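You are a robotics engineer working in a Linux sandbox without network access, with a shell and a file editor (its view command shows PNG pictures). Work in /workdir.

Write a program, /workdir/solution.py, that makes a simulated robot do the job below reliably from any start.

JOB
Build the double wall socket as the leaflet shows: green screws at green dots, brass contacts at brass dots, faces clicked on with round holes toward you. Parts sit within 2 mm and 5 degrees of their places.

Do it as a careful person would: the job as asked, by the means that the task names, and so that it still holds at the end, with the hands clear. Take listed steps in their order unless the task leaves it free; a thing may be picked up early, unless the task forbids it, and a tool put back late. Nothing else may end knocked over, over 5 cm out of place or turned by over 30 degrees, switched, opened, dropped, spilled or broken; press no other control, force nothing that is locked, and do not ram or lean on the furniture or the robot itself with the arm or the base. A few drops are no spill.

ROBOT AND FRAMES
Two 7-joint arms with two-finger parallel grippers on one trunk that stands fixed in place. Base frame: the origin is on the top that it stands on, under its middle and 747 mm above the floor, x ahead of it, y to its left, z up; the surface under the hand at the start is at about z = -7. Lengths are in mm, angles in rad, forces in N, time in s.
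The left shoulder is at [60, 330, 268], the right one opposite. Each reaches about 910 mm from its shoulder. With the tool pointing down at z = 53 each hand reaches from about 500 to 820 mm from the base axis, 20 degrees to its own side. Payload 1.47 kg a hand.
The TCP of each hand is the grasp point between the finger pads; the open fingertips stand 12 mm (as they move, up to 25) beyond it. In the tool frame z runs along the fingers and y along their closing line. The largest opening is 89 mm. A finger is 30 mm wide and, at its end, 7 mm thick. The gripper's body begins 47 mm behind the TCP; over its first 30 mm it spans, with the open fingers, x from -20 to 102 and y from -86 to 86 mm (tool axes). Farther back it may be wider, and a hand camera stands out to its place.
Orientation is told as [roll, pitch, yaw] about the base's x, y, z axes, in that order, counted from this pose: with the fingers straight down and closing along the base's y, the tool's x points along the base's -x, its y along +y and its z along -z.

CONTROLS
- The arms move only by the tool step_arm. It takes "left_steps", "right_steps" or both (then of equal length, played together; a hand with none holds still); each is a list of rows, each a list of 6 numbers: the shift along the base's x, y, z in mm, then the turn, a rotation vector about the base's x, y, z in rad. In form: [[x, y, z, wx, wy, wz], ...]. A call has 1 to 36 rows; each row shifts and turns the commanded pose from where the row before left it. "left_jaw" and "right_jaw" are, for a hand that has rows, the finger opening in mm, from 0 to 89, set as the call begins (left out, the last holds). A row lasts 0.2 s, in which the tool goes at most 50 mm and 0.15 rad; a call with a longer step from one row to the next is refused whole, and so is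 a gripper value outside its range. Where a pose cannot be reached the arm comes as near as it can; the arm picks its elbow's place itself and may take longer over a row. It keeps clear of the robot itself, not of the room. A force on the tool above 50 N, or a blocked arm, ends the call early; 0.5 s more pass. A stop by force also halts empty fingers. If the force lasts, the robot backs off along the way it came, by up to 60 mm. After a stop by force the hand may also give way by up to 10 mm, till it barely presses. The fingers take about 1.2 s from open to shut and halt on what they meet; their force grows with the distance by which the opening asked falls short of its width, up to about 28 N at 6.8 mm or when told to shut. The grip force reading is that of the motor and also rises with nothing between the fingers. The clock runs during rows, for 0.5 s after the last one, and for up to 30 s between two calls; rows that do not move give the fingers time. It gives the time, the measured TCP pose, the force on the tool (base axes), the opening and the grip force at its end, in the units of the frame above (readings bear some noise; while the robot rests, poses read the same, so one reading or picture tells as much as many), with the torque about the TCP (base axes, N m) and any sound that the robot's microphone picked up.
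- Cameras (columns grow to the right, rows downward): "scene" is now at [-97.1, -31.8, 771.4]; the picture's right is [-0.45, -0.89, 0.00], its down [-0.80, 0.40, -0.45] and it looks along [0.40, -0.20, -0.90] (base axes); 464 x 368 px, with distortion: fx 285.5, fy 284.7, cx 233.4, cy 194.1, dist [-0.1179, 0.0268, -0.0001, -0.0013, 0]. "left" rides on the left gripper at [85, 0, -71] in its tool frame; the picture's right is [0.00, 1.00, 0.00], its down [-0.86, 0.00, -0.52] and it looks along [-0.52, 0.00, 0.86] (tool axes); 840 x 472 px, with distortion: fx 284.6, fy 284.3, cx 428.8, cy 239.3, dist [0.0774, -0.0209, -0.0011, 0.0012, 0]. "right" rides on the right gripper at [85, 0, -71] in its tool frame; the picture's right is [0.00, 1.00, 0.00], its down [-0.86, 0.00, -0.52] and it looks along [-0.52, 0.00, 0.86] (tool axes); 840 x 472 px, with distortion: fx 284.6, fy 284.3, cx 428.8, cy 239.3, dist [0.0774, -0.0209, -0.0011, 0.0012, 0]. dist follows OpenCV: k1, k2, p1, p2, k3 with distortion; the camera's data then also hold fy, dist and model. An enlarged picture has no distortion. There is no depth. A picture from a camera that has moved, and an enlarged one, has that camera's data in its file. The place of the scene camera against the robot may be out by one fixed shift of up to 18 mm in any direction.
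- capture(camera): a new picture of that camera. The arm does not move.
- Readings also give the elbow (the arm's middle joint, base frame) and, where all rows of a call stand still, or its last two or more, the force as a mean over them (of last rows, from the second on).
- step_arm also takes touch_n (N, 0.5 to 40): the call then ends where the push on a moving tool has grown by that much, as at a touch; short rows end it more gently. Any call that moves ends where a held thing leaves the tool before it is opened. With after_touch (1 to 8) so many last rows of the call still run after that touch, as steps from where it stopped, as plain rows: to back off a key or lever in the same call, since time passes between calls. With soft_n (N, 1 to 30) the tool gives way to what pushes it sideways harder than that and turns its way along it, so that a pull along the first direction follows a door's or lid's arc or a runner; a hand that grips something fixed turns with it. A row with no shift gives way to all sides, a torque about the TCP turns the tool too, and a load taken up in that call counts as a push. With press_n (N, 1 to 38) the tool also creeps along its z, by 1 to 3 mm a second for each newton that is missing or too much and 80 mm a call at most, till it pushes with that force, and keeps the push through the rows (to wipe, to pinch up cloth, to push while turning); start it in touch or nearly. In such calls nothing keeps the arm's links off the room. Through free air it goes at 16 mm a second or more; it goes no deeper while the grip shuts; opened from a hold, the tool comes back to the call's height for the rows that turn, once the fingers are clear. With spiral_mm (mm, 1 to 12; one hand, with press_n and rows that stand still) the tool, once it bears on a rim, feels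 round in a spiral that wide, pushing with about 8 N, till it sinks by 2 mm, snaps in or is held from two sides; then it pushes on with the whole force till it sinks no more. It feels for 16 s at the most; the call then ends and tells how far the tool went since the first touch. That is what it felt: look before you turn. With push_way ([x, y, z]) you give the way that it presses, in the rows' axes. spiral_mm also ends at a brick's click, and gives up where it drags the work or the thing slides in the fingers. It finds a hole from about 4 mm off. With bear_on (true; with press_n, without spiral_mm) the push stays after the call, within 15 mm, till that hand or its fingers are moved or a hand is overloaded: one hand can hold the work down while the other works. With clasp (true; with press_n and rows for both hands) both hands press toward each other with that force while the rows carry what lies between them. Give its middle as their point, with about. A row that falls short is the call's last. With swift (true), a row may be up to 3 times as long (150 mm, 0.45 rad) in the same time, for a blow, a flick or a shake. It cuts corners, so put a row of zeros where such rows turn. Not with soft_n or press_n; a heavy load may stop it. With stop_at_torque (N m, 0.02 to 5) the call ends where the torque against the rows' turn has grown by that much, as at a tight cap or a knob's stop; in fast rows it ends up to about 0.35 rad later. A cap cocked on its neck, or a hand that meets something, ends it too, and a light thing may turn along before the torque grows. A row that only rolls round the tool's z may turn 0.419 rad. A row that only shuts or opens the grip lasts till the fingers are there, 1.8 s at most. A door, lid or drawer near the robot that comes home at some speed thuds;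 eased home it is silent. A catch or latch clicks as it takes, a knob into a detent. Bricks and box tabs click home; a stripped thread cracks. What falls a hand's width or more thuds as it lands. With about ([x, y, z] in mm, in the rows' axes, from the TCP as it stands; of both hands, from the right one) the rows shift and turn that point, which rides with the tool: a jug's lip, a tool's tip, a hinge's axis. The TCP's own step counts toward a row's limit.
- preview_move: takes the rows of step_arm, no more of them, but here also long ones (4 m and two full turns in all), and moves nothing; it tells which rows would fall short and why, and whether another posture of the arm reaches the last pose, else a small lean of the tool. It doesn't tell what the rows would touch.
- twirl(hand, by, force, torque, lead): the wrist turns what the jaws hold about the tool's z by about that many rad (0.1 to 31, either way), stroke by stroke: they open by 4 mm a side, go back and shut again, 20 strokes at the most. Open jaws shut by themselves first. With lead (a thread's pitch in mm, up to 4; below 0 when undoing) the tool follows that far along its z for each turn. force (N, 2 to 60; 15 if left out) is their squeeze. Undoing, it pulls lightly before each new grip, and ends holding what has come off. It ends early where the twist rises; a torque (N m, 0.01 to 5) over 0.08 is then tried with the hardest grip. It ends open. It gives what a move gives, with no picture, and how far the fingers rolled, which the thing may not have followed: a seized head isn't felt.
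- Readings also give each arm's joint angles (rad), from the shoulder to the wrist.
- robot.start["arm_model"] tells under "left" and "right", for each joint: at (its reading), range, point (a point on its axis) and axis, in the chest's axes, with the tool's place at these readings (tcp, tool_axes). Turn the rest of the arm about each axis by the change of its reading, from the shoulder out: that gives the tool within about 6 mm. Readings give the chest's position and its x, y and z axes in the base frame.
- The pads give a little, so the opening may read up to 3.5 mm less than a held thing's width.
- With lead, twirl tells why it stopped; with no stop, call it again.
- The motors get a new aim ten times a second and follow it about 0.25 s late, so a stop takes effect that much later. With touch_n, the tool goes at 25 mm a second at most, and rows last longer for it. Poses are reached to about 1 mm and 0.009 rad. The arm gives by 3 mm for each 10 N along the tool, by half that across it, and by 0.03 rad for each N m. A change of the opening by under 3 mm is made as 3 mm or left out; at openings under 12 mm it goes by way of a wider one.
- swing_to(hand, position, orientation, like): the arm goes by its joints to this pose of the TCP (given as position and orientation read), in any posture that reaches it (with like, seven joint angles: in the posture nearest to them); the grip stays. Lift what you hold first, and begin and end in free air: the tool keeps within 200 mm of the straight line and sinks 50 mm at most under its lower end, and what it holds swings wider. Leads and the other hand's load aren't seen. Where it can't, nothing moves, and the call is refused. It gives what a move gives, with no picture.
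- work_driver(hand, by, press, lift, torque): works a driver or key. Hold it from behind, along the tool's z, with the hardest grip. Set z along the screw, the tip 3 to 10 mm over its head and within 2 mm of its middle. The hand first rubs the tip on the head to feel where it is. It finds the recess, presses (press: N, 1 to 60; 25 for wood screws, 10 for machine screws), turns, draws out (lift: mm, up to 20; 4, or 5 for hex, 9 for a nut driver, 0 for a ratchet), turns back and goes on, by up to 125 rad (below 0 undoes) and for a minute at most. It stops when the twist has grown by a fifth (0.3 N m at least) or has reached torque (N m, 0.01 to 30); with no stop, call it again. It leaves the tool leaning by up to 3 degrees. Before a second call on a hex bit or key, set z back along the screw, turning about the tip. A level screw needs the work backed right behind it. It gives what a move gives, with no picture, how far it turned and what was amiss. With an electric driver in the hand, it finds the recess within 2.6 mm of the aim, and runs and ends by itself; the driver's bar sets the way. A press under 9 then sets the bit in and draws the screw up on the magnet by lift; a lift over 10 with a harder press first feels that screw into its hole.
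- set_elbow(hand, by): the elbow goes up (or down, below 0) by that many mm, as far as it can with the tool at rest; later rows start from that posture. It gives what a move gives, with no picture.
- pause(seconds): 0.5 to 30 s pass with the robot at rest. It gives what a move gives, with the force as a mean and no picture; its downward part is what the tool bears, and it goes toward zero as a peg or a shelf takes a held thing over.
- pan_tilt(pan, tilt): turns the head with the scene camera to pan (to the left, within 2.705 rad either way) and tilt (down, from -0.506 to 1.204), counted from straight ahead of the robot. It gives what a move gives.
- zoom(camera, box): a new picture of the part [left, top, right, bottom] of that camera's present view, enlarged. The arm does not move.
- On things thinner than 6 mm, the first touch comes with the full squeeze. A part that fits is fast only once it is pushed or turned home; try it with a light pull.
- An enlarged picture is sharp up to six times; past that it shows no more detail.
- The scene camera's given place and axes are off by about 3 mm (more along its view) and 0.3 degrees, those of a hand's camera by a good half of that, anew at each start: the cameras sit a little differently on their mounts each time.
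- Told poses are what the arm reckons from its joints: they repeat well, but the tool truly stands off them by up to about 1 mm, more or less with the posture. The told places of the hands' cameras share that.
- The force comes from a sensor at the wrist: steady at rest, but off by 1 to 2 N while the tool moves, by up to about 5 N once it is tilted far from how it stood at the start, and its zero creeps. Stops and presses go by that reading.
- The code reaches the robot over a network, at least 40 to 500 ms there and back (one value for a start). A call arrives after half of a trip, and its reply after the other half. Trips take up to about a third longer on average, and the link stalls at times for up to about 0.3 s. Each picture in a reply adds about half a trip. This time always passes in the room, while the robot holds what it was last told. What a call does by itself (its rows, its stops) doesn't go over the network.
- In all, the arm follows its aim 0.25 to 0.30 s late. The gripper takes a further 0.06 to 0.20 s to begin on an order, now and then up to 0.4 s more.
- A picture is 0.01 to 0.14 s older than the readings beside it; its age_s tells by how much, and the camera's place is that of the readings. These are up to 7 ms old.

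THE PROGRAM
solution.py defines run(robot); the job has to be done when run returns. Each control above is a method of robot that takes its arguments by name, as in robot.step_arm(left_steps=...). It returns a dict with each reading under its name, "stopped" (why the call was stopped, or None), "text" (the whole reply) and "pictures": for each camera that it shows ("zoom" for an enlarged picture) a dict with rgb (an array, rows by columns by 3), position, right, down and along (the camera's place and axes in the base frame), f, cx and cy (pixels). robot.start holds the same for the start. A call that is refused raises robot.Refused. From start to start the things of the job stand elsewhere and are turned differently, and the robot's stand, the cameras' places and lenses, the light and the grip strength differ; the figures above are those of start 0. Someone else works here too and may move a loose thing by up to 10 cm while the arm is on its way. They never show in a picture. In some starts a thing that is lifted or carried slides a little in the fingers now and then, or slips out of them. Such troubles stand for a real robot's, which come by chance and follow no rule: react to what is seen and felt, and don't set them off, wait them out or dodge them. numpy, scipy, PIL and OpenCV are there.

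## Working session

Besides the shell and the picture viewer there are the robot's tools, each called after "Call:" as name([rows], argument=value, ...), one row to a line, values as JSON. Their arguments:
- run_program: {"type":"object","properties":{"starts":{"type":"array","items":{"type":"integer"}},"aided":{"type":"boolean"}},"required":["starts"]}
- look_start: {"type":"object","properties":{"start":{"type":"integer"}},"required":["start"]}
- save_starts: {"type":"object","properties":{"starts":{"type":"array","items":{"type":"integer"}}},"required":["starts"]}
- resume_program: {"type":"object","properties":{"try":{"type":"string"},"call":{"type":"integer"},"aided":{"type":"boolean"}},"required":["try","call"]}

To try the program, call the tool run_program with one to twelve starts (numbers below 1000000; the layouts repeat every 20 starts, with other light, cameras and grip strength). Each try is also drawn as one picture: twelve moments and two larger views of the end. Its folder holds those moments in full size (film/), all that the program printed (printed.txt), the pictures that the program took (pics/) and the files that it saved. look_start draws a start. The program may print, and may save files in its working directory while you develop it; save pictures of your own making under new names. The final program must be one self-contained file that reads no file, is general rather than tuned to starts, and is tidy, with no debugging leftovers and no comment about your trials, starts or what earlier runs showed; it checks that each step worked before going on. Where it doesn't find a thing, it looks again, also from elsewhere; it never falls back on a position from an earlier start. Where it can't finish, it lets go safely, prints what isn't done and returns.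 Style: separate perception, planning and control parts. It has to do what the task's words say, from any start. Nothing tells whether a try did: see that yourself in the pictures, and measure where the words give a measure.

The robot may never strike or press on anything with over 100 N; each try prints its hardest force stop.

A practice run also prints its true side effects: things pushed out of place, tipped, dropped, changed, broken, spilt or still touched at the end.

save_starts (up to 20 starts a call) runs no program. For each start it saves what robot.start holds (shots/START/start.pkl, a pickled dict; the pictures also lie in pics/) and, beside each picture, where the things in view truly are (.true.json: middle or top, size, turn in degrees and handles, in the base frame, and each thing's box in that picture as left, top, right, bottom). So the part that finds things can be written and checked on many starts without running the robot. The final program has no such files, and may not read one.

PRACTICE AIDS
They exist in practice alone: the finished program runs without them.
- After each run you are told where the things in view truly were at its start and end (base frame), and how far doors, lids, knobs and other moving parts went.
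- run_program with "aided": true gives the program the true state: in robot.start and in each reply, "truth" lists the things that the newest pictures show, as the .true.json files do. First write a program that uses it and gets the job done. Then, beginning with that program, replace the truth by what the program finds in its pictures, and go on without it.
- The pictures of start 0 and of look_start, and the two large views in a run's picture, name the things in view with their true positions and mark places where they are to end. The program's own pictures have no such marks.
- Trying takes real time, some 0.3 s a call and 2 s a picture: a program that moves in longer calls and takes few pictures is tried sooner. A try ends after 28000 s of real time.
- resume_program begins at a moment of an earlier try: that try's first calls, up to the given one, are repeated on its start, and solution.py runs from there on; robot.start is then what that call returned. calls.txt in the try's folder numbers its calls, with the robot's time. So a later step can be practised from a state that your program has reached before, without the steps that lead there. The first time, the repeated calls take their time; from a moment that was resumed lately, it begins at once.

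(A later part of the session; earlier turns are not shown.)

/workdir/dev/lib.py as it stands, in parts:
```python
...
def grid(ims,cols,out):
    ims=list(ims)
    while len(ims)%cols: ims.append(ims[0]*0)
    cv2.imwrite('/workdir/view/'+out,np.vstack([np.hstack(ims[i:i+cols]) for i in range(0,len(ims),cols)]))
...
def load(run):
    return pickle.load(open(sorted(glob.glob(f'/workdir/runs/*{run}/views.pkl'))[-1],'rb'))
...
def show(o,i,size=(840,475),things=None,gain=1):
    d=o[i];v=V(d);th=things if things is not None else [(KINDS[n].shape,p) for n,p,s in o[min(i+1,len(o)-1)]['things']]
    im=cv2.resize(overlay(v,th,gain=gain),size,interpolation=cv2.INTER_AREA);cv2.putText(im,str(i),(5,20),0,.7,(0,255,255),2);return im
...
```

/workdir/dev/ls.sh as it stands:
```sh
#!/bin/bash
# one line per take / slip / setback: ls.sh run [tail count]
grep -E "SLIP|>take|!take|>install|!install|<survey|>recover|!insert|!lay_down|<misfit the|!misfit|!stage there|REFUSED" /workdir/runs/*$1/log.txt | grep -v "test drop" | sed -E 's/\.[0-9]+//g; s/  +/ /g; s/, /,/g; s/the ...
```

```bash
cd /workdir/dev; W=150 ./ls.sh 036_start120 60 | awk '/install brass/{p=1} p' | head -70
```

```text
 367 720 v151 >install brass(0,31,5)
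 367 720 v151 >take right brass@[212,-355,-0,-0,0,-10] tool[220,-356,37,0,-25,169] w4 o16 c0 ->[280,-50,-9,0,0,79]
 388 770 v154 >take right brass@[279,-49,-8,-0,-0,-100] tool[279,-49,26,-0,-0,-100] w4 o16 c-1 ->[280,-151,7,-0,0,-10]
 401 789 v155 SLIP
 403 792 v155 >recover brass [ 280 -107 51]
 414 796 v163 >take left brass@[214,-330,-3,-0,-0,-10] tool[221,-331,33,0,-15,169] w4 o16 c0 ->[230,0,-9,0,0,-10]
 434 859 v166 >take left brass@[230,-0,-8,-0,-0,-10] tool[230,-0,26,-0,-0,-10] w4 o16 c-1 ->[280,-151,7,-0,0,-10]
 447 882 v167 SLIP
 449 886 v167 >recover brass [ 280 -152. 51]
 503 948 v213 >take right brass@[283,-82,-4,-81,-7,-54] tool[301,-65,20,-13,54,24] w48 o60 c2 ->[290,-50,-9,0,0,79]
 512 1002 v214 !take a brass lies otherwise than planned for
 513 1004 v214 >take left brass@[284,-81,-7,-90,-0,-53] tool[306,-65,14,-0,64,36] w48 o60 c4 ->[290,-50,-9,0,0,79]
 531 1064 v216 >take left brass@[290,-49,-8,0,-0,-100] tool[290,-49,26,0,-0,-100] w4 o16 c-1 ->[280,-151,7,-0,0,-10]
 544 1087 v217 SLIP
 546 1090 v217 >recover brass [285 -92 51]
 558 1095 v225 >take right brass@[287,-86,-9,0,0,-10] tool[287,-86,25,0,0,-10] w4 o16 c-0 ->[280,-151,7,-0,0,-10]
 577 1141 v226 SLIP
 579 1144 v226 >recover brass [ 280 -151 51]
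 591 1149 v235 >take right brass@[279,-97,-1,96,-11,-4] tool[275,-95,19,11,0,-94] w48 o60 c5 ->[275,57,-7,90,0,34]
 596 1167 v236 !take a brass lies otherwise than planned for
 598 1171 v236 >take left brass@[278,-98,-2,83,-12,-3] tool[288,-106,27,6,0,174] w17 o29 c6 ->[275,57,-7,90,0,34]
 616 1213 v237 SLIP
 617 1215 v237 >recover brass [ 277 -106 160]
 630 1221 v246 >take left brass@[309,-40,-6,91,2,-85] tool[300,-41,15,1,0,-85] w17 o29 c4 ->[282,15,-7,90,0,124]
 643 1257 v247 SLIP
 645 1261 v247 >recover brass [295 -10 44]
 657 1265 v256 >take right brass@[305,-26,-4,-84,7,38] tool[301,-21,17,-5,-0,-141] w17 o29 c4 ->[292,-34,-7,-90,0,-55]
 667 1302 v257 !take a brass lies otherwise than planned for
 669 1305 v257 >take left brass@[303,-29,-6,-89,-1,38] tool[294,-18,14,-1,0,128] w48 o60 c5 ->[328,1,-7,-90,0,-10]
 687 1353 v259 >take left brass@[328,1,-6,-89,0,-10] tool[333,28,14,0,64,80] w48 o60 c2 ->[320,-30,-9,0,0,34]
 702 1394 v261 >take left brass@[319,-29,-8,-0,-0,34] tool[319,-29,26,-0,-0,34] w4 o16 c-1 ->[280,-151,7,-0,0,-10]
 719 1424 v264 >install brass(0,-20,5)
 719 1424 v264 !stage there is no way to take a brass
 721 1428 v264 >recover brass [439 9 -2]
 772 1475 v308 !stage there is no way to take a brass
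 773 1495 v308 >recover brass [439 9 -2]
 823 1542 v352 >take left brass@[502,-126,27,140,6,73] tool[489,-121,44,-6,-14,-14] w48 o60 c9 ->[320,-50,8,-180,0,124]
 827 1571 v353 !take a brass is no longer where it was
 828 1573 v353 >recover brass [439 9 -2]
 881 1620 v397 >take left brass@[464,27,24,-11,-0,-71] tool[471,30,59,-11,-0,-71] w4 o16 c-0 ->[271,-202,8,0,0,-10]
 885 1638 v398 !take a brass is no longer where it was
 886 1640 v398 >recover brass [439 9 -2]
 937 1684 v442 !stage there is no way to take a brass
 938 1702 v442 >recover brass [439 9 -2]
 988 1744 v486 !stage there is no way to take a brass
 989 1760 v486 >recover brass [439 9 -2]
1039 1797 v530 !stage there is no way to take a brass
1040 1815 v530 >recover brass [439 9 -2]
1089 1856 v573 !stage there is no way to take a brass
1090 1873 v573 >recover brass [439 9 -2]
1140 1919 v616 >take right brass@[471,10,37,168,2,-72] tool[451,3,44,-6,63,-167] w48 o60 c5 ->[341,98,-7,90,0,-10]
1152 1982 v617 !take a brass is no longer where it was
1153 1984 v617 >recover brass [439 9 -2]
1203 2031 v659 !stage there is no way to take a brass
1203 2031 v659 !install a brass could not be built in
```

```bash
cd /workdir/dev; export OMP_NUM_THREADS=1 OPENBLAS_NUM_THREADS=1; awk '$1>=401 && $1<=415' ../runs/036_start120/log.txt | grep -v "  fit \|look_round\|<travel\|swing\|looks\|>identify" | sed -E 's/(\.[0-9][0-9])[0-9]+/\1/g; s/  +/ /g' | cut -c1-170 | head -30
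cat > t.py <<'E'
from lib import *
o=load('036_start120')
grid([show(o,i,things=[]) for i in (156,158,159,160)],2,'a.png')
print([(t['name'],t.get('middle')) for t in o[158]['truth']][:30])
E
python3 t.py
```

```text
 401 789.5 v155 SLIP
 401 789.5 v155 !travel test drop 4
 401 789.5 v155 !insert test drop 4
 401 789.5 v155 >free_hand
 403 792.8 v155 >recover brass contact [ 280.3 -107.9 51.5]
 404 794.9 v155 >travel [280.31, -107.87, 160.6, 180.0, 0.0, 130.62]
 408 796.9 v157 <identify 0.0 brass contact@[209.87, -359.23, -2.98, 0.01, -0.1, 169.66]
 410 796.9 v159 <identify 0.81 brass contact@[283.39, -82.21, -4.52, 81.41, 7.84, 125.35]
 411 796.9 v160 <identify 0.0 brass contact@[249.5, -109.12, 9.68, -150.0, 0.0, 171.16]
 412 796.9 v161 <identify 0.53 brass contact@[268.33, -194.76, 28.81, 55.63, 0.61, -11.12]
 413 796.9 v162 <identify 0.0 brass contact@[287.46, -159.21, 9.68, -150.0, 0.0, 171.16]
 414 796.9 v163 <identify 0.56 brass contact@[276.67, -164.44, -14.07, 65.07, -5.48, -8.74]
 414 796.9 v163 >stage . [280.48, -151.57, 7.97, -0.06, 0.04, -10.89]
 414 796.9 v163 >take left brass contact@[214.96, -330.43, -3.4, -0.54, -0.33, -10.26] tool[221.98, -331.42, 33.95, 0.56, -15.0, 169.6] w4 o16 c0.17 ->[230.0, 0.0, -9.4, 
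 414 796.9 v163 >travel [119.73, -710.11, 370.0, -180.0, 0.0, -90.0]
[('socket bracket', None), ('socket back', None), ('brass contact', None), ('tinned contact', None), ('socket bracket', None), ('socket back', None), ('brass contact', None), ('tinned contact', None), ('wall plate', None), ('socket face', None), ('socket face', None), ('leaflet', None)]
```

View /workdir/view/a.png

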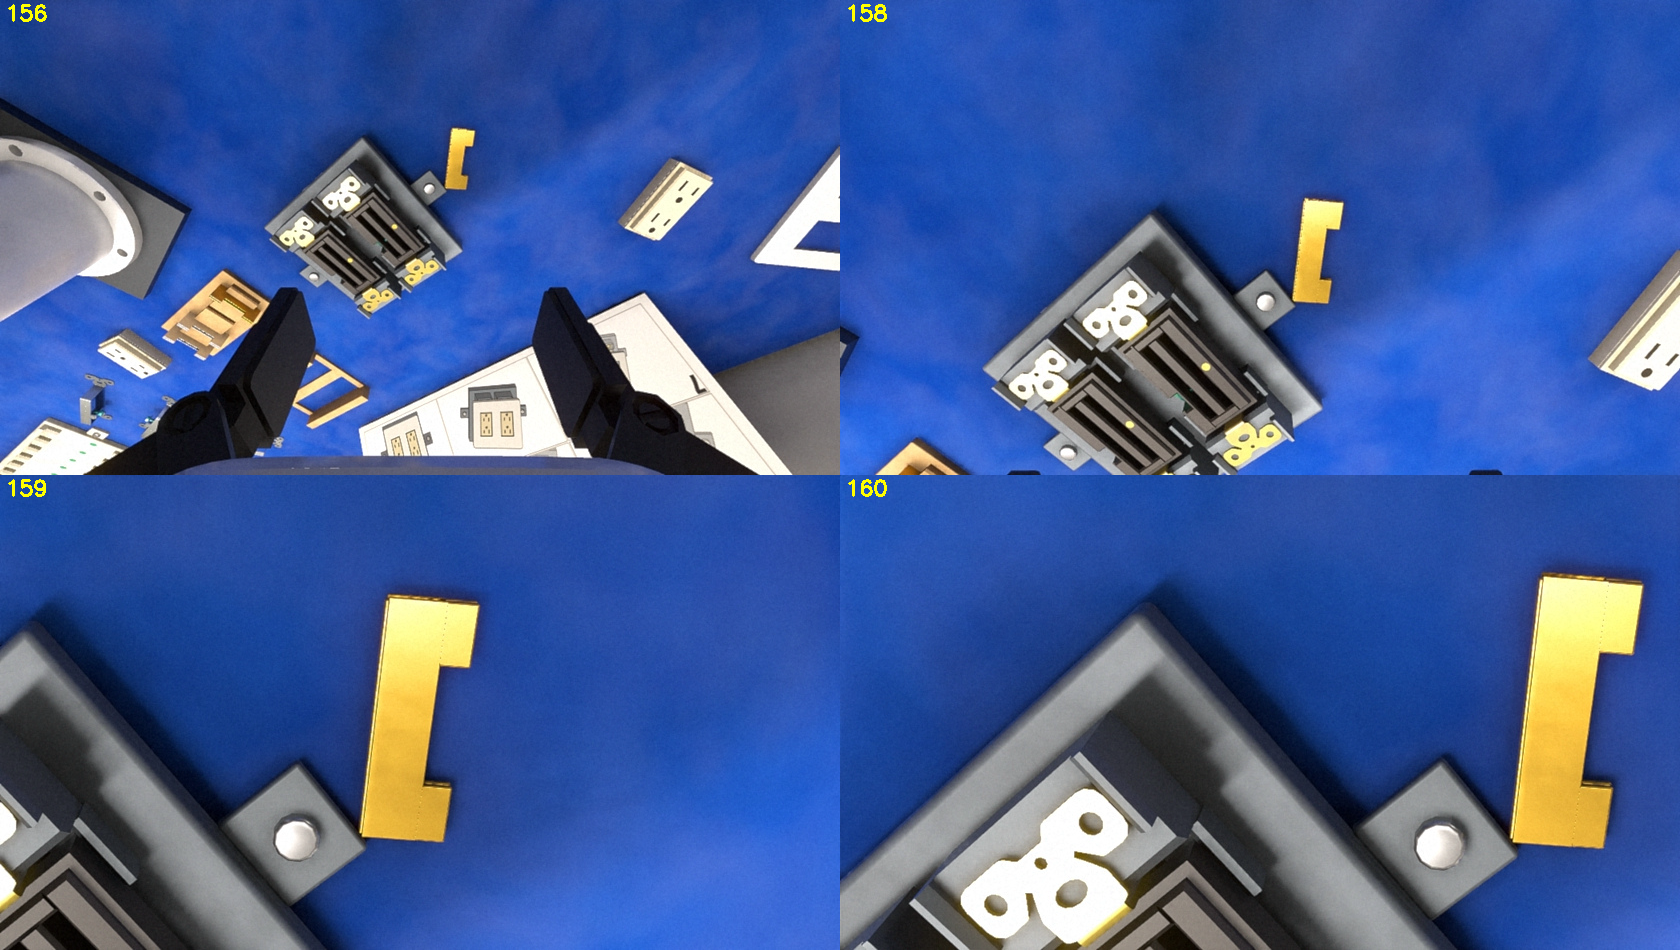

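```bash
cd /workdir/dev; export OMP_NUM_THREADS=1 OPENBLAS_NUM_THREADS=1; awk '$1>=447 && $1<=503' ../runs/036_start120/log.txt | grep -v "  fit \|<travel\|swing\|looks\|>identify" | sed -E 's/(\.[0-9][0-9])[0-9]+/\1/g; s/  +/ /g; s/brass contact//' | cut -c1-130 | head -60
cat > t.py <<'E'
from lib import *
o=load('036_start120')
print(o[170]['truth'][2])
wide=[i for i in range(168,213) if o[i]['f']<400]
print(wide)
grid([show(o,i,things=[]) for i in (170,171,wide[1],wide[2])],2,'a.png')
E
python3 t.py
```

```text
 447 882.8 v167 SLIP
 447 882.8 v167 !travel test drop 5
 447 882.8 v167 !insert test drop 5
 447 882.8 v167 >free_hand
 449 886.1 v167 >recover  [ 280.3 -152. 51.2]
 450 888.6 v167 >travel [280.26, -151.99, 160.6, -180.0, 0.0, 169.1]
 452 890.6 v167 >look_round
 454 890.6 v169 <identify 0.0 @[211.4, -358.78, -2.9, -0.06, -0.01, 169.53]
 455 890.6 v170 <identify 0.0 @[216.85, -329.28, -2.87, -0.06, -0.01, 169.53]
 464 890.6 v179 <identify 0.0 @[315.85, -363.5, 14.63, 90.0, 0.0, -98.23]
 465 890.6 v180 <identify 0.0 @[339.15, -393.94, 9.68, 150.0, 0.0, 80.54]
 466 890.6 v181 <identify 0.62 @[432.61, 6.2, 1.0, -110.73, 5.03, -65.49]
 467 890.6 v182 <identify 0.0 @[255.43, -127.36, -6.4, 0.0, 0.0, 161.09]
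 468 890.6 v183 <identify 0.0 @[325.38, -340.71, 14.63, -90.0, 0.0, 171.16]
 468 890.6 v183 >travel [280.26, -151.99, 160.6, 180.0, 0.0, -70.58]
 470 919.0 v183 >look_round
 480 919.0 v193 <identify 0.0 @[149.39, -283.93, 9.68, -150.0, 0.0, 90.61]
 481 919.0 v194 <identify 0.0 @[126.03, -261.04, 11.0, 180.0, 0.0, 0.0]
 482 919.0 v195 <identify 0.0 @[242.98, -123.13, 9.68, -150.0, 0.0, 40.27]
 483 919.0 v196 <identify 0.0 @[241.32, -121.85, 9.68, -150.0, 0.0, 40.27]
 484 919.0 v197 <identify 0.0 @[241.73, -121.56, 9.68, -150.0, 0.0, 40.27]
 484 919.0 v197 >travel [280.26, -151.99, 160.6, 180.0, 0.0, 48.78]
 487 948.1 v197 >look_round
 489 948.1 v199 <identify 0.0 @[211.4, -358.78, -2.9, -0.06, -0.01, 169.53]
 490 948.1 v200 <identify 0.0 @[216.85, -329.28, -2.87, -0.06, -0.01, 169.53]
 499 948.1 v209 <identify 0.0 @[166.92, -284.95, 28.68, 150.0, 0.0, -88.16]
 500 948.1 v210 <identify 0.0 @[246.32, -115.26, -4.64, -60.0, 0.0, 60.41]
 501 948.1 v211 <identify 0.0 @[105.25, -240.59, 28.68, 150.0, 0.0, 0.0]
 502 948.1 v212 <identify 0.0 @[245.64, -117.98, -4.37, -90.0, 0.0, 60.41]
 503 948.1 v213 <identify 0.0 @[146.96, -319.94, -5.39, -30.0, 0.0, -88.16]
 503 948.1 v213 >stage . [280.48, -151.57, 7.97, -0.06, 0.04, -10.89]
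 503 948.1 v213 >take right @[283.39, -82.21, -4.52, -81.41, -7.84, -54.65] tool[301.96, -65.53, 20.05, -13.49, 54.24, 24.33] w48 
 503 948.1 v213 >travel [119.87, 709.89, 370.0, 180.0, 0.0, 90.0]
{'name': 'brass contact', 'centre': [244.0, -113.0, 10.0], 'size': [48.0, 4.0, 18.0], 'yaw': -103.0, 'tilt': 90, 'foot_top_z': [-9.0, 30.0]}
[168, 175, 184, 191, 192, 198, 202, 203, 204]
```

View /workdir/view/a.png

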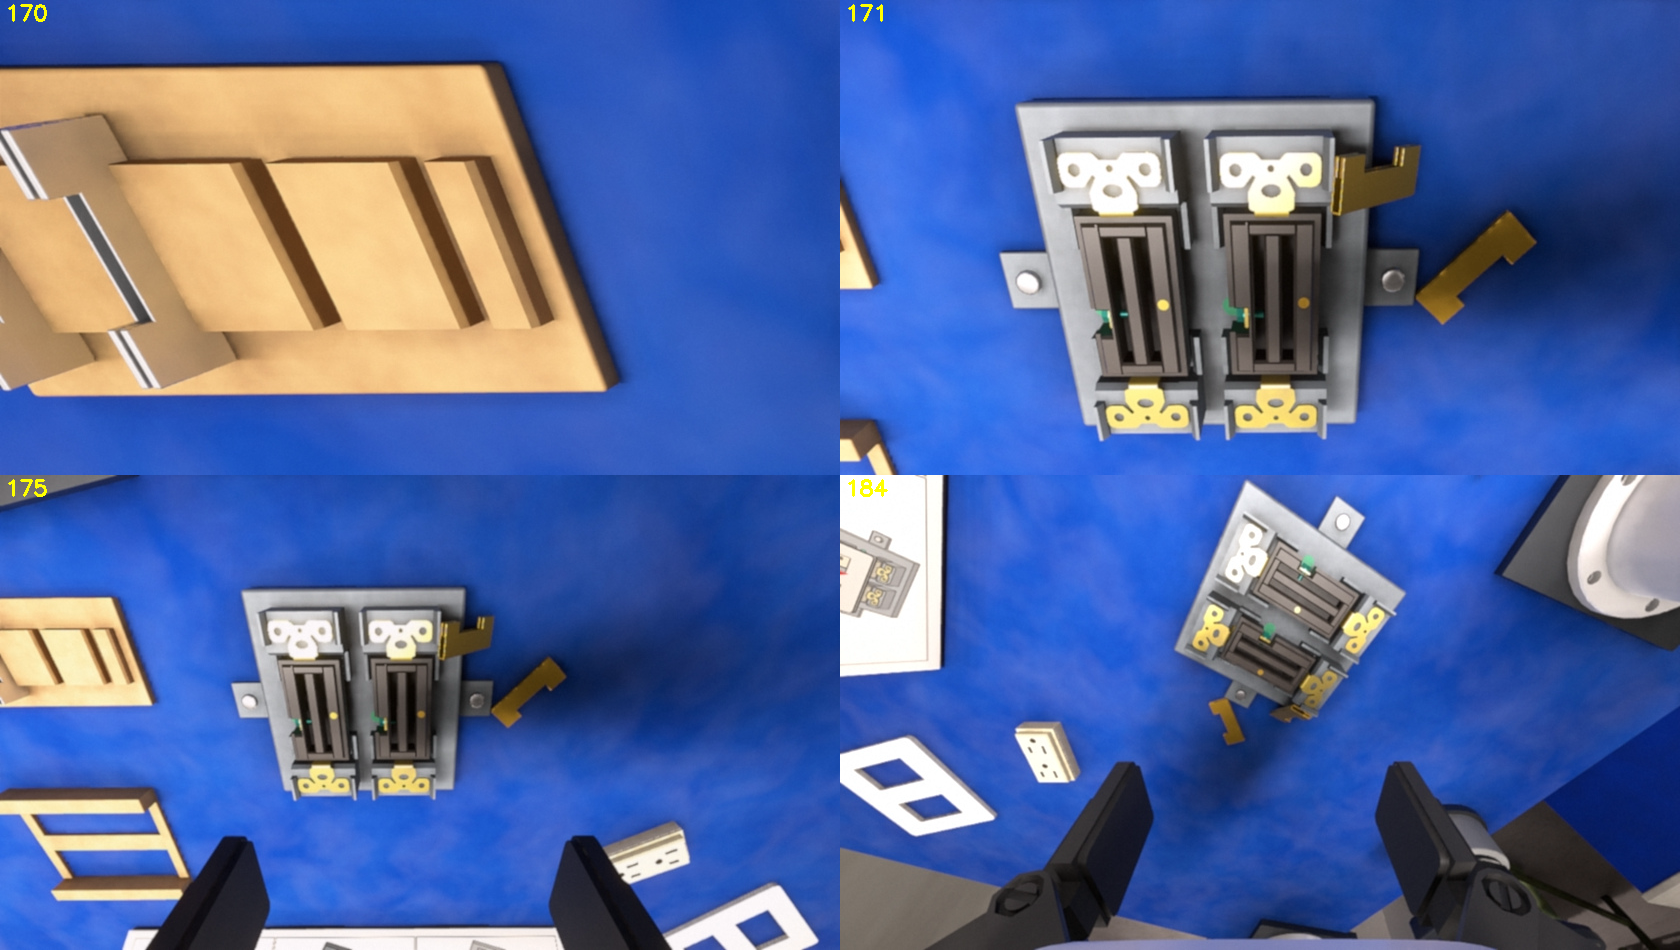

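```bash
cd /workdir/dev; for r in 123 122 125; do echo == $r; W=130 ./ls.sh 036_start$r 34; done
```

```text
== 123
 377 645 v110 >take left brass@[307,25,29,-80,2,11] tool[306,30,54,-9,0,-168] w17 o22 c4 ->[192,-105,-0,-90,0,-123]
 388 678 v111 !take a brass lies otherwise than planned for
 389 680 v111 >take right brass@[307,14,28,-83,2,11] tool[305,21,53,6,0,11] w17 o29 c4 ->[507,-254,-0,-90,0,56]
 399 709 v112 !take a brass is no longer where it was
 400 711 v112 >recover brass [290 78 57]
 413 716 v121 >take left brass@[305,-139,2,-0,-0,11] tool[305,-138,38,0,0,-168] w4 o16 c0 ->[290,78,14,-0,0,11]
 434 769 v125 >install brass(0,-20,5)
 434 769 v125 !stage there is no way to take a brass
 436 774 v125 >recover brass [421 52 4. ]
 451 780 v135 !stage there is no way to take a brass
 452 798 v135 >recover brass [421 52 4. ]
 496 861 v167 >take left brass@[405,24,39,178,-1,82] tool[394,25,55,1,0,-7] w48 o60 c8 ->[190,-130,15,180,0,56]
 502 882 v168 !take a brass is no longer where it was
 503 884 v168 >recover brass [421 52 4. ]
 557 957 v210 >take right brass@[478,-36,17,166,-7,-66] tool[492,-63,29,-22,52,-86] w4 o16 c11 ->[510,-240,15,180,0,-123]
 565 1012 v211 !take a brass is no longer where it was
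 566 1014 v211 >recover brass [421 52 4. ]
 575 1020 v216 !stage there is no way to take a brass
 576 1031 v216 >recover brass [421 52 4. ]
 583 1032 v221 !stage there is no way to take a brass
 584 1042 v221 >recover brass [421 52 4. ]
 620 1080 v250 !stage there is no way to take a brass
 621 1106 v250 >recover brass [421 52 4. ]
 654 1144 v277 !stage there is no way to take a brass
 655 1161 v277 >recover brass [421 52 4. ]
 691 1201 v306 >take right brass@[401,68,44,155,0,82] tool[385,70,54,-0,-15,-7] w48 o60 c9 ->[220,160,15,180,0,-168]
 695 1218 v307 !take a brass lies otherwise than planned for
 696 1220 v307 >take left brass@[386,65,42,164,0,82] tool[383,65,51,15,0,-97] w4 o16 c8 ->[190,-130,15,180,0,56]
 707 1254 v308 !take a brass lies otherwise than planned for
 708 1256 v308 >take left brass@[395,73,55,160,-0,82] tool[391,74,65,-19,0,82] w4 o16 c9 ->[190,-130,15,180,0,56]
 717 1282 v309 !take the fingers have missed a brass
 719 1285 v309 >recover brass [421 52 4. ]
 756 1337 v339 !stage there is no way to take a brass
 756 1337 v339 !install a brass could not be built in
== 122
 404 865 v131 >take right back@[305,20,6,-33,-13,-30] tool[308,35,28,-33,-13,-30] w34 o44 c0 ->[297,-63,4,0,0,-10]
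 422 925 v132 SLIP
 423 927 v132 >recover back [ 349 -131 179]
 442 935 v146 >take left back@[339,-155,6,-179,0,7] tool[347,-154,19,-0,-25,-172] w34 o44 c5 ->[276,114,22,33,-90,0]
 460 1052 v147 SLIP
 461 1054 v147 >recover back [347 104 165]
 518 1153 v192 >take right back@[396,12,-2,-22,-0,-40] tool[402,20,21,-22,-0,-40] w34 o44 c0 ->[297,-63,4,0,0,-10]
 542 1249 v195 >install brass(0,31,5)
 542 1249 v195 >take left brass@[242,-183,-1,0,-0,-11] tool[242,-183,33,0,-0,-11] w4 o16 c-0 ->[308,-8,8,-0,0,-11]
 565 1312 v199 >install brass(0,-20,5)
 565 1312 v199 >take left brass@[235,-215,-2,-0,0,-11] tool[235,-214,32,0,-0,168] w4 o16 c-0 ->[297,-59,8,0,0,-11]
 583 1352 v203 >install tinned(0,20,5)
 583 1352 v203 >take left tinned@[229,-243,-3,-0,0,-11] tool[229,-243,33,-0,0,-11] w4 o16 c0 ->[305,-19,8,-0,-0,-11]
 598 1384 v205 SLIP
 600 1388 v205 >recover tinned [304 -19 51]
 636 1430 v236 >take left tinned@[224,-273,-3,-0,0,-11] tool[224,-273,33,0,-0,168] w4 o16 c1 ->[305,-19,8,-0,-0,-11]
 650 1469 v236 !take the left hand finds no way to a tinned
 651 1472 v236 >take right tinned@[224,-273,-3,-0,0,-11] tool[224,-274,24,0,35,78] w48 o60 c-0 ->[250,110,-9,0,0,-56]
 675 1540 v239 >take right tinned@[250,109,-10,-0,0,-56] tool[250,109,26,-0,0,-56] w4 o16 c-1 ->[305,-19,8,-0,-0,-11]
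 734 1653 v248 !insert the tinned doesn't go into its seat
 743 1678 v249 >take left tinned@[329,90,-9,-0,0,-100] tool[329,89,27,-0,0,-100] w4 o16 c-1 ->[307,-18,8,0,0,-11]
 809 1816 v258 !insert the tinned doesn't go into its seat
 817 1835 v259 >take left tinned@[319,89,-8,0,-0,78] tool[319,89,28,0,-0,78] w4 o16 c-0 ->[306,-19,7,0,0,-11]
 876 1946 v268 !insert the tinned doesn't go into its seat
 884 1966 v269 >take right tinned@[319,89,-9,0,0,-101] tool[319,89,27,0,0,-101] w4 o16 c4 ->[307,-19,8,0,0,-11]
 948 2100 v278 !insert the tinned doesn't go into its seat
 957 2125 v279 >take right tinned@[329,90,-9,0,-0,-101] tool[329,90,27,-0,0,78] w4 o16 c4 ->[307,-18,8,0,0,-11]
1015 2235 v288 !insert the tinned doesn't go into its seat
1024 2256 v289 >take left tinned@[329,90,-8,-0,0,-101] tool[329,89,19,-0,15,-101] w4 o16 c0 ->[330,90,-8,0,0,-101]
1043 2312 v291 >take left tinned@[329,90,-8,-0,-0,-101] tool[329,90,27,-0,-0,-101] w4 o16 c-1 ->[307,-18,8,0,-0,-11]
1103 2427 v300 !insert the tinned doesn't go into its seat
1111 2447 v301 >take right tinned@[320,89,-8,-0,-0,-101] tool[320,89,27,0,0,78] w4 o16 c-1 ->[307,-19,7,0,0,-11]
1177 2580 v310 !insert the tinned doesn't go into its seat
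1177 2580 v310 !install a tinned could not be built in
== 125
 862 1818 v258 >recover face [348 243 178]
 880 1823 v272 >take left face@[478,192,34,-131,2,92] tool[458,189,44,-42,-11,103] w18 o28 c4 ->[283,196,7,-90,0,-130]
 885 1850 v273 !take a face lies otherwise than planned for
 886 1852 v273 >take right face@[486,194,27,-129,2,91] tool[462,194,38,-2,-14,2] w63 o73 c5 ->[283,323,7,-90,0,-40]
 900 1895 v274 !take the fingers have missed a face
 902 1899 v274 >recover face [348 243 178]
 954 1946 v317 !stage there is no way to take a face
 955 1964 v317 >recover face [348 243 178]
 988 1986 v345 >take right face@[467,224,42,-133,6,88] tool[447,222,51,42,0,-86] w18 o28 c4 ->[283,183,7,-90,0,-40]
 997 2026 v346 !take the fingers have missed a face
 999 2029 v346 >recover face [348 243 178]
1018 2034 v361 >take left face@[480,242,39,120,-1,-86] tool[464,242,49,-1,0,3] w63 o73 c6 ->[409,439,7,90,0,4]
1027 2078 v362 !take a face lies otherwise than planned for
1028 2080 v362 >take right face@[486,236,30,121,2,-84] tool[462,233,42,2,-14,4] w63 o73 c7 ->[283,196,7,90,0,49]
1037 2112 v363 !take a face is no longer where it was
1038 2114 v363 >recover face [348 243 178]
1090 2161 v406 !stage there is no way to take a face
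1091 2180 v406 >recover face [348 243 178]
1137 2224 v443 >take left face@[464,207,31,-45,0,-85] tool[452,206,52,0,15,4] w63 o73 c7 ->[283,183,7,-90,0,-40]
1148 2270 v444 !take a face is no longer where it was
1149 2272 v444 >recover face [348 243 178]
1201 2317 v487 !stage there is no way to take a face
1202 2337 v487 >recover face [348 243 178]
1247 2377 v524 >take right face@[469,225,41,-132,1,92] tool[448,231,49,43,-10,-96] w18 o28 c7 ->[273,253,7,-90,0,-40]
1257 2418 v524 !take the right hand finds no way to a face
1258 2420 v524 >take left face@[469,225,41,-132,1,92] tool[448,215,50,-45,-18,111] w18 o28 c8 ->[283,196,7,-90,0,-130]
1270 2451 v525 !take a face is no longer where it was
1271 2453 v525 >recover face [348 243 178]
1324 2502 v568 !stage there is no way to take a face
1325 2520 v568 >recover face [348 243 178]
1357 2541 v595 >take right face@[129,119,9,-179,-0,107] tool[123,118,21,0,0,17] w63 o73 c10 ->[274,323,10,-114,-0,-40]
1375 2613 v597 >take right face@[274,323,9,-114,-0,-41] tool[281,332,14,0,0,-131] w63 o73 c2 ->[280,390,7,-90,0,4]
1381 2626 v598 !take a face is no longer where it was
1381 2626 v598 !install a face could not be built in
```

```bash
cd /workdir/dev; export OMP_NUM_THREADS=1 OPENBLAS_NUM_THREADS=1; cat > t.py <<'E'
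from lib import *
ims=[]
for r,ii in (('123',(110,111,115)),('122',(208,245)),('125',(259,272,346,597))):
    o=load('036_start'+r)
    for i in ii:
        ims.append(show(o,i,size=(600,340),things=[]))
        print(r,i,[(t['name'][-7:],t['centre'],t['yaw'],t.get('tilt')) for t in o[i]['truth'] if t.get('tilt',0)>5 and 'leaf' not in t['name']])
grid(ims,3,'a.png')
E
python3 t.py
```

```text
123 110 [('bracket', [292.0, 74.0, 20.0], 11.0, 180), ('contact', [290.0, 46.0, 18.0], 12.0, 33), ('bracket', [303.0, 23.0, 20.0], 12.0, 180)]
123 111 [('bracket', [292.0, 74.0, 20.0], 11.0, 180), ('contact', [290.0, 46.0, 18.0], 12.0, 33), ('bracket', [303.0, 23.0, 20.0], 12.0, 180)]
123 115 [('bracket', [292.0, 74.0, 20.0], 11.0, 180), ('contact', [290.0, 46.0, 18.0], 12.0, 33), ('bracket', [303.0, 23.0, 20.0], 12.0, 180)]
122 208 [('bracket', [307.0, -14.0, 13.0], -11.0, 180), ('bracket', [297.0, -64.0, 13.0], -11.0, 180)]
122 245 [('bracket', [307.0, -14.0, 13.0], -11.0, 180), ('bracket', [297.0, -64.0, 13.0], -11.0, 180)]
125 259 [('bracket', [266.0, 70.0, 12.0], 4.0, 180), ('bracket', [269.0, 18.0, 12.0], 4.0, 180), ('l plate', [388.0, -286.0, 2.0], -129.0, 9), ('et face', [130.0, 120.0, -1.0], -73.0, 180)]
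125 272 [('bracket', [266.0, 70.0, 12.0], 4.0, 180), ('bracket', [269.0, 18.0, 12.0], 4.0, 180), ('l plate', [388.0, -286.0, 2.0], -129.0, 9), ('et face', [130.0, 120.0, -1.0], -73.0, 180)]
125 346 [('bracket', [266.0, 70.0, 12.0], 4.0, 180), ('bracket', [269.0, 18.0, 12.0], 4.0, 180), ('l plate', [388.0, -286.0, 2.0], -129.0, 9), ('et face', [130.0, 120.0, -1.0], -73.0, 180)]
125 597 [('bracket', [266.0, 70.0, 12.0], 4.0, 180), ('bracket', [269.0, 18.0, 12.0], 4.0, 180), ('l plate', [388.0, -286.0, 2.0], -129.0, 9), ('et face', [280.0, 330.0, 59.0], 139.0, 114)]
```

View /workdir/view/a.png

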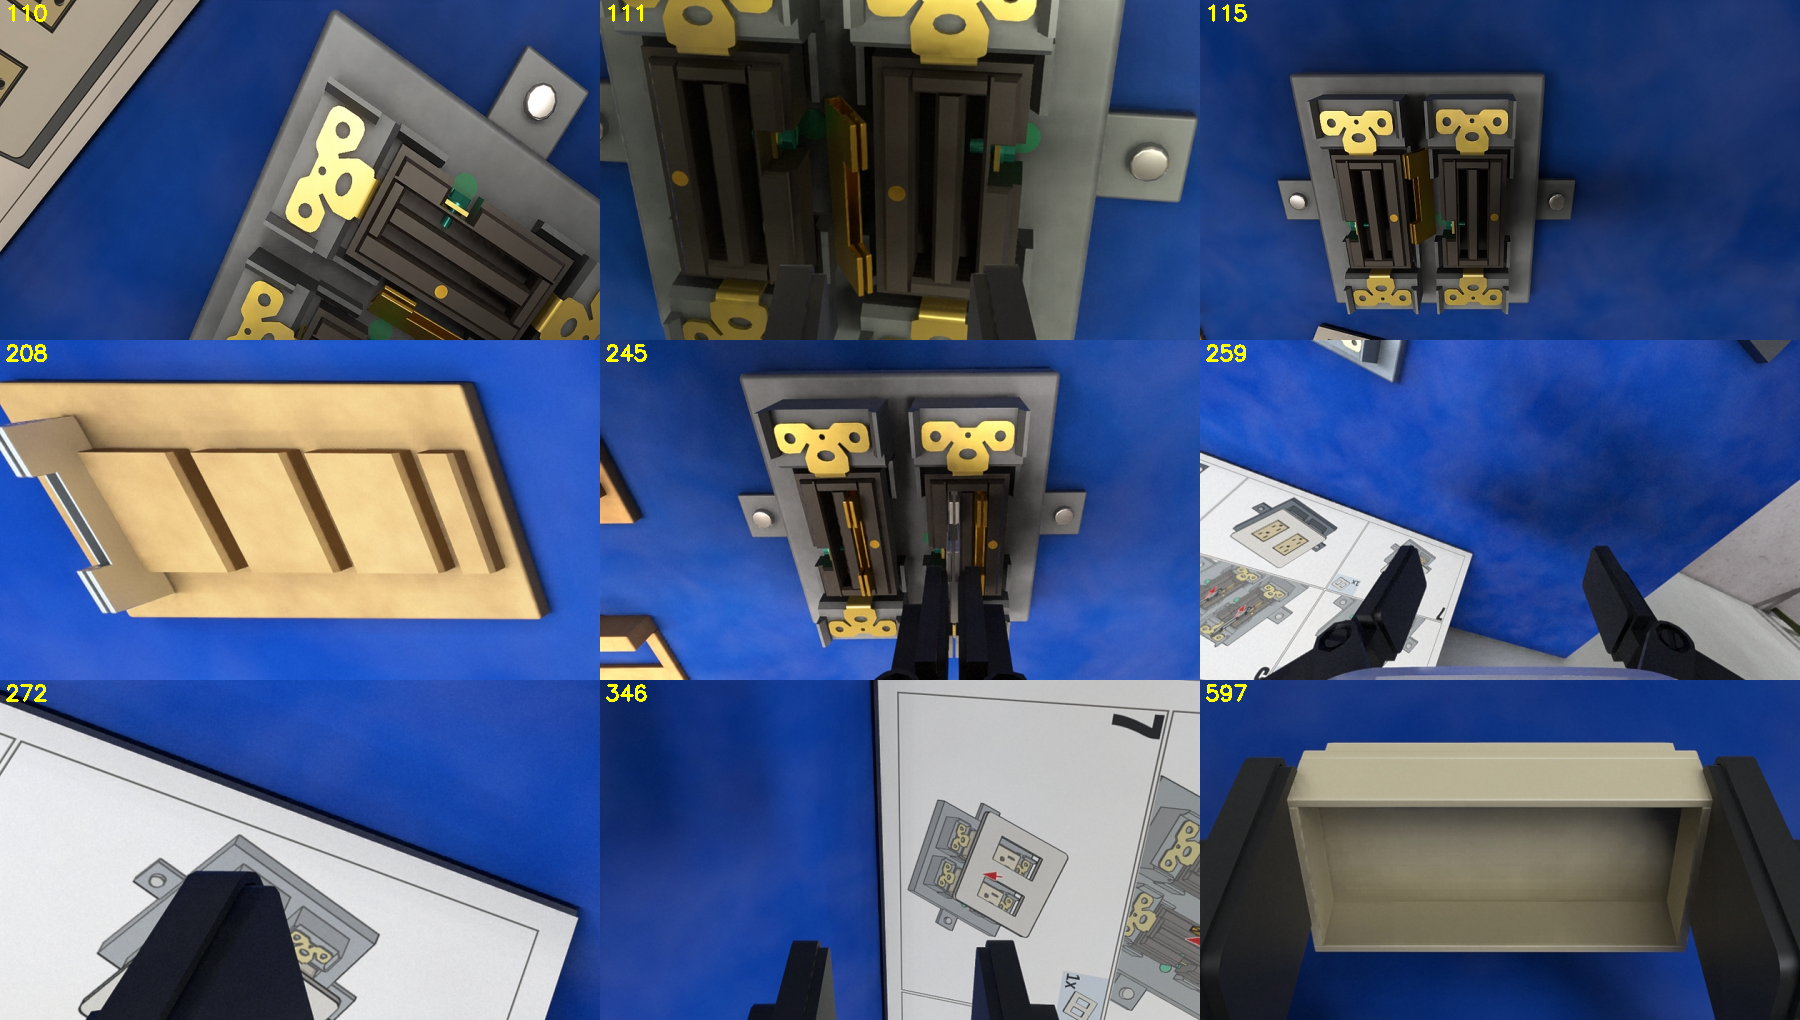

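```bash
cd /workdir/runs; ls -d * | sed 's/_.*//' | sort -u | tr '\n' ' '; echo; for r in 02[0-9]_* 03[0-5]_*; do if [ -f $r/log.txt ] && ! grep -q SLIP $r/log.txt; then awk -v r=$r '/>take/{t=$0} /^.*!(travel|take|insert|lay_down).*(left the|leaves|slip|has left|isn.t seen in the fingers)/{if(last!=$1){print r, $0; print "      ", t}; last=$1} />recover/{if(last){print "      ",$0; last=0}}' $r/log.txt | sed -E 's/\.[0-9]+//g; s/  +/ /g; s/tool.*->/->/' | cut -c1-140; fi; done | head -90
cd ../dev; python3 - <<'E'
from lib import *
o=load('036_start122')
print([(t['name'],t['centre'],t['yaw'],t.get('tilt')) for t in o[207]['truth'] if 'contact' in t['name']])
E
```

```text
002 003 004 005 006 007 008 009 010 011 012 013 014 015 016 017 018 019 020 021 022 023 024 025 026 027 028 029 030 031 032 033 035 036 
020_start63 171 275 v47 !travel stopped in row 13 (left hand): the held thing left the tool; the commanded pose is now the measured one
 161 256 v46 >take left bracket@[179, -140, -10, 0, 0, 11] ->[301, 22, 0, 0, 0, 11]
 173 278 v47 >recover bracket [292. 9 50]
020_start78 179 320 v45 !travel stopped in row 7 (right hand): the held thing left the tool; the commanded pose is now the measured one
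 169 306 v44 >take right back@[290, 119, -8, 0, 0, -4] ->[306, -92, 3, 0, 0, -4]
 181 324 v45 >recover back [298 17 50]
029_start80 135 236 v47 !travel stopped in row 8 (left hand): the held thing left the tool; the commanded pose is now the measured one
 121 204 v46 >take left bracket@[265, 106, -7, 0, -0, -175] ->[269, -208, 3, 0, -0, -10]
 137 240 v47 >recover bracket [256. 22 54]
029_start80 293 595 v101 !travel stopped in row 22 (right hand): the held thing left the tool; the commanded pose is now the measured one
 280 557 v99 >take right brass contact@[215, -330, -2, 0, -0, 169] ->[270, -50, -8, 0, 0, -10]
 295 599 v101 >recover brass contact [ 353 -148 55]
029_start88 145 220 v55 !travel stopped in row 1 (right hand): the held thing left the tool; the commanded pose is now the measured one
 135 203 v54 >take right bracket@[197, 173, -5, 0, 0, -3] ->[275, -6, 6, 0, -0, -6]
 147 224 v55 >recover bracket [197 174. 56]
029_start93 383 726 v84 !travel stopped in row 7 (right hand): the held thing left the tool; the commanded pose is now the measured one
 373 707 v83 >take right wall plate@[246, -422, 14, 8, 9, 32] ->[263, -58, 33, -0, 0, -13]
 385 729 v84 >recover wall plate [ 251 -326 63]
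029_start94 145 238 v43 !travel stopped in row 11 (right hand): the held thing left the tool; the commanded pose is now the measured one
 135 221 v42 >take right back@[435, -141, -4, 0, 0, -157] ->[297, -104, 8, -0, -0, -9]
 147 241 v43 >recover back [ 368 -123 55]
029_start94 217 396 v56 !travel stopped in row 13 (left hand): the held thing left the tool; the commanded pose is now the measured one
 206 375 v54 >take left brass contact@[240, -257, 0, 0, 0, 169] ->[298, -98, 12, 0, 0, -9]
 219 400 v56 >recover brass contact [ 268 -181 58]
029_start94 255 470 v68 !lay_down stopped in row 16 (right hand): the held thing left the tool; the commanded pose is now the measured one
 239 431 v66 >take right brass contact@[266, -186, -2, 91, 0, 121] ->[312, 45, -3, 90, 0, 125]
 257 474 v68 >recover brass contact [320 49 3]
029_start94 341 658 v86 !take stopped in row 4 (left hand): the held thing left the tool; the commanded pose is now the measured one
 332 641 v84 >take left tinned contact@[235, -286, 0, 0, -0, 169] ->[305, -57, 11, -0, 0, -10]
 343 662 v86 >recover tinned contact [ 235 -285 60]
029_start94 390 765 v96 !take stopped in row 4 (left hand): the held thing left the tool; the commanded pose is now the measured one
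 382 747 v95 >take left tinned contact@[319, 49, -5, -0, 0, 35] ->[296, -110, 11, -0, -0, -9]
 392 769 v96 >recover tinned contact [319 46 55]
029_start94 443 856 v117 !travel stopped in row 6 (left hand): the held thing left the tool; the commanded pose is now the measured one
 431 831 v116 >take left face@[434, 292, -5, -0, -0, 95] ->[306, -52, 21, -0, 0, -10]
 445 859 v117 >recover face [404 210 55]
029_start96 142 250 v41 !insert the back isn't seen in the fingers
 126 209 v39 >take left back@[398, 49, -11, 0, -0, -66] ->[283, 30, 1, -0, -0, 4]
 282 549 v66 >recover tinned contact [285 -27. 26]
032_start103 259 483 v61 !travel stopped in row 6 (right hand): the held thing left the tool; the commanded pose is now the measured one
 245 453 v60 >take right back@[219, 210, -7, -0, 0, -78] ->[263, -36, 4, 0, -0, 11]
 261 487 v61 >recover back [234 126 51]
032_start103 315 600 v72 !take stopped in row 4 (left hand): the held thing left the tool; the commanded pose is now the measured one
 306 585 v70 >take left brass contact@[266, -198, -3, -0, -0, 11] ->[262, -30, 8, 0, 0, 11]
 317 604 v72 >recover brass contact [ 266 -198 56]
032_start103 387 735 v88 !travel stopped in row 5 (left hand): the held thing left the tool; the commanded pose is now the measured one
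 376 715 v87 >take left face@[328, 397, -7, -0, 0, 92] ->[253, 15, 17, -0, -0, 11]
 389 739 v88 >recover face [316 341 51]
032_start103 509 988 v100 !travel stopped in row 5 (right hand): the held thing left the tool; the commanded pose is now the measured one
 495 956 v99 >take right wall plate@[579, -279, -5, 0, 0, 56] ->[258, -9, 29, -0, -0, 11]
 510 990 v100 >recover wall plate [ 580 -279 125]
032_start104 179 316 v68 !travel stopped in row 10 (right hand): the held thing left the tool; the commanded pose is now the measured one
 169 290 v67 >take right bracket@[246, 395, -10, -0, -0, 142] ->[170, 140, -10, 0, 0, -149]
 183 321 v68 >recover bracket [210. 265 52]
032_start108 265 449 v75 !travel stopped in row 11 (left hand): the held thing left the tool; the commanded pose is now the measured one
 255 432 v74 >take left face@[149, 72, -6, -0, 0, -143] ->[282, 45, 20, 0, -0, -6]
 267 452 v75 >recover face [192. 63 55]
032_start116 393 793 v69 !travel stopped in row 16 (left hand): the held thing left the tool; the commanded pose is now the measured one
 382 769 v68 >take left wall plate@[398, -180, 10, -0, -0, 141] ->[285, 4, 30, -0, 0, 3]
 395 796 v69 >recover wall plate [306. -28 49]
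035_start110 263 421 v80 !travel stopped in row 18 (left hand): the held thing left the tool; the commanded pose is now the measured one
 252 397 v79 >take left face@[350, -194, -8, -0, 0, 76] ->[298, 207, 17, -0, -0, -5]
 265 424 v80 >recover face [307 136 51]
035_start110 365 609 v91 !travel stopped in row 12 (left hand): the held thing left the tool; the commanded pose is now the measured one
 349 574 v90 >take left wall plate@[170, -187, 3, 10, 1, 140] ->[294, 181, 29, -0, -0, -5]
 367 613 v91 >recover wall plate [216 -50. 52]
035_start111 278 505 v74 !travel stopped in row 6 (left hand): the held thing left the tool; the commanded pose is now the measured one
 267 488 v72 >take left tinned contact@[258, -153, 3, -0, 0, 3] ->[277, 31, 14, 0, 0, 3]
 280 508 v74 >recover tinned contact [266 -78 61]
035_start118 91 120 v32 !travel stopped in row 18 (right hand): the held thing left the tool; the commanded pose is now the measured one
 81 93 v31 >take right wall plate@[440, 24, -0, 5, 0, 83] ->[270, 290, -6, 0, 0, -4]
 93 123 v32 >recover wall plate [284 267 47]
035_start118 190 327 v47 !insert stopped in row 4 (right hand): the held thing left the tool; the commanded pose is now the measured one
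 173 300 v45 >take right back@[299, 120, -6, -0, -0, -4] ->[306, -94, 7, 0, 0, -4]
 192 330 v47 >recover back [306 -93 37]
035_start119 139 209 v41 !take stopped in row 4 (left hand): the held thing left the tool; the commanded pose is now the measured one
 131 198 v40 >take left bracket@[143, -21, -9, -0, 0, 8] ->[310, -135, 2, 0, -0, 3]
 141 213 v41 >recover bracket [144 -21 53]
035_start119 218 364 v54 !travel stopped in row 8 (left hand): the held thing left the tool; the commanded pose is now the measured one
 207 345 v52 >take left brass contact@[289, -263, -0, 0, 0, 3] ->[307, -78, 7, -0, 0, 3]
 220 368 v54 >recover brass contact [ 298 -170 54]
035_start119 292 495 v78 !take stopped in row 4 (left hand): the held thing left the tool; the commanded pose is now the measured one
 283 482 v76 >take left tinned contact@[293, -327, -4, -0, 0, 3] ->[308, -89, 7, -0, 0, 3]
 294 498 v78 >recover tinned contact [ 293 -326 56. ]
035_start119 348 591 v88 !take stopped in row 4 (left hand): the held thing left the tool; the commanded pose is now the measured one
 333 555 v86 >take left tinned contact@[291, -325, -3, -0, 0, 3] ->[310, -140, 7, 0, 0, 3]
 350 594 v88 >recover tinned contact [ 293. -326 57]
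035_start119 460 783 v103 !travel stopped in row 7 (right hand): the held thing left the tool; the commanded pose is now the measured one
 448 759 v102 >take right wall plate@[600, -440, -9, -0, -0, 48] ->[309, -109, 28, -0, -0, 3]
 462 786 v103 >recover wall plate [ 558 -393 44]
[('brass contact', [308.0, -8.0, 17.0], -11.0, 0), ('tinned contact', [306.0, -19.0, 17.0], -12.0, 0), ('brass contact', [298.0, -59.0, 17.0], -11.0, 0), ('tinned contact', [225.0, -273.0, 6.0], -11.0, 0)]
```

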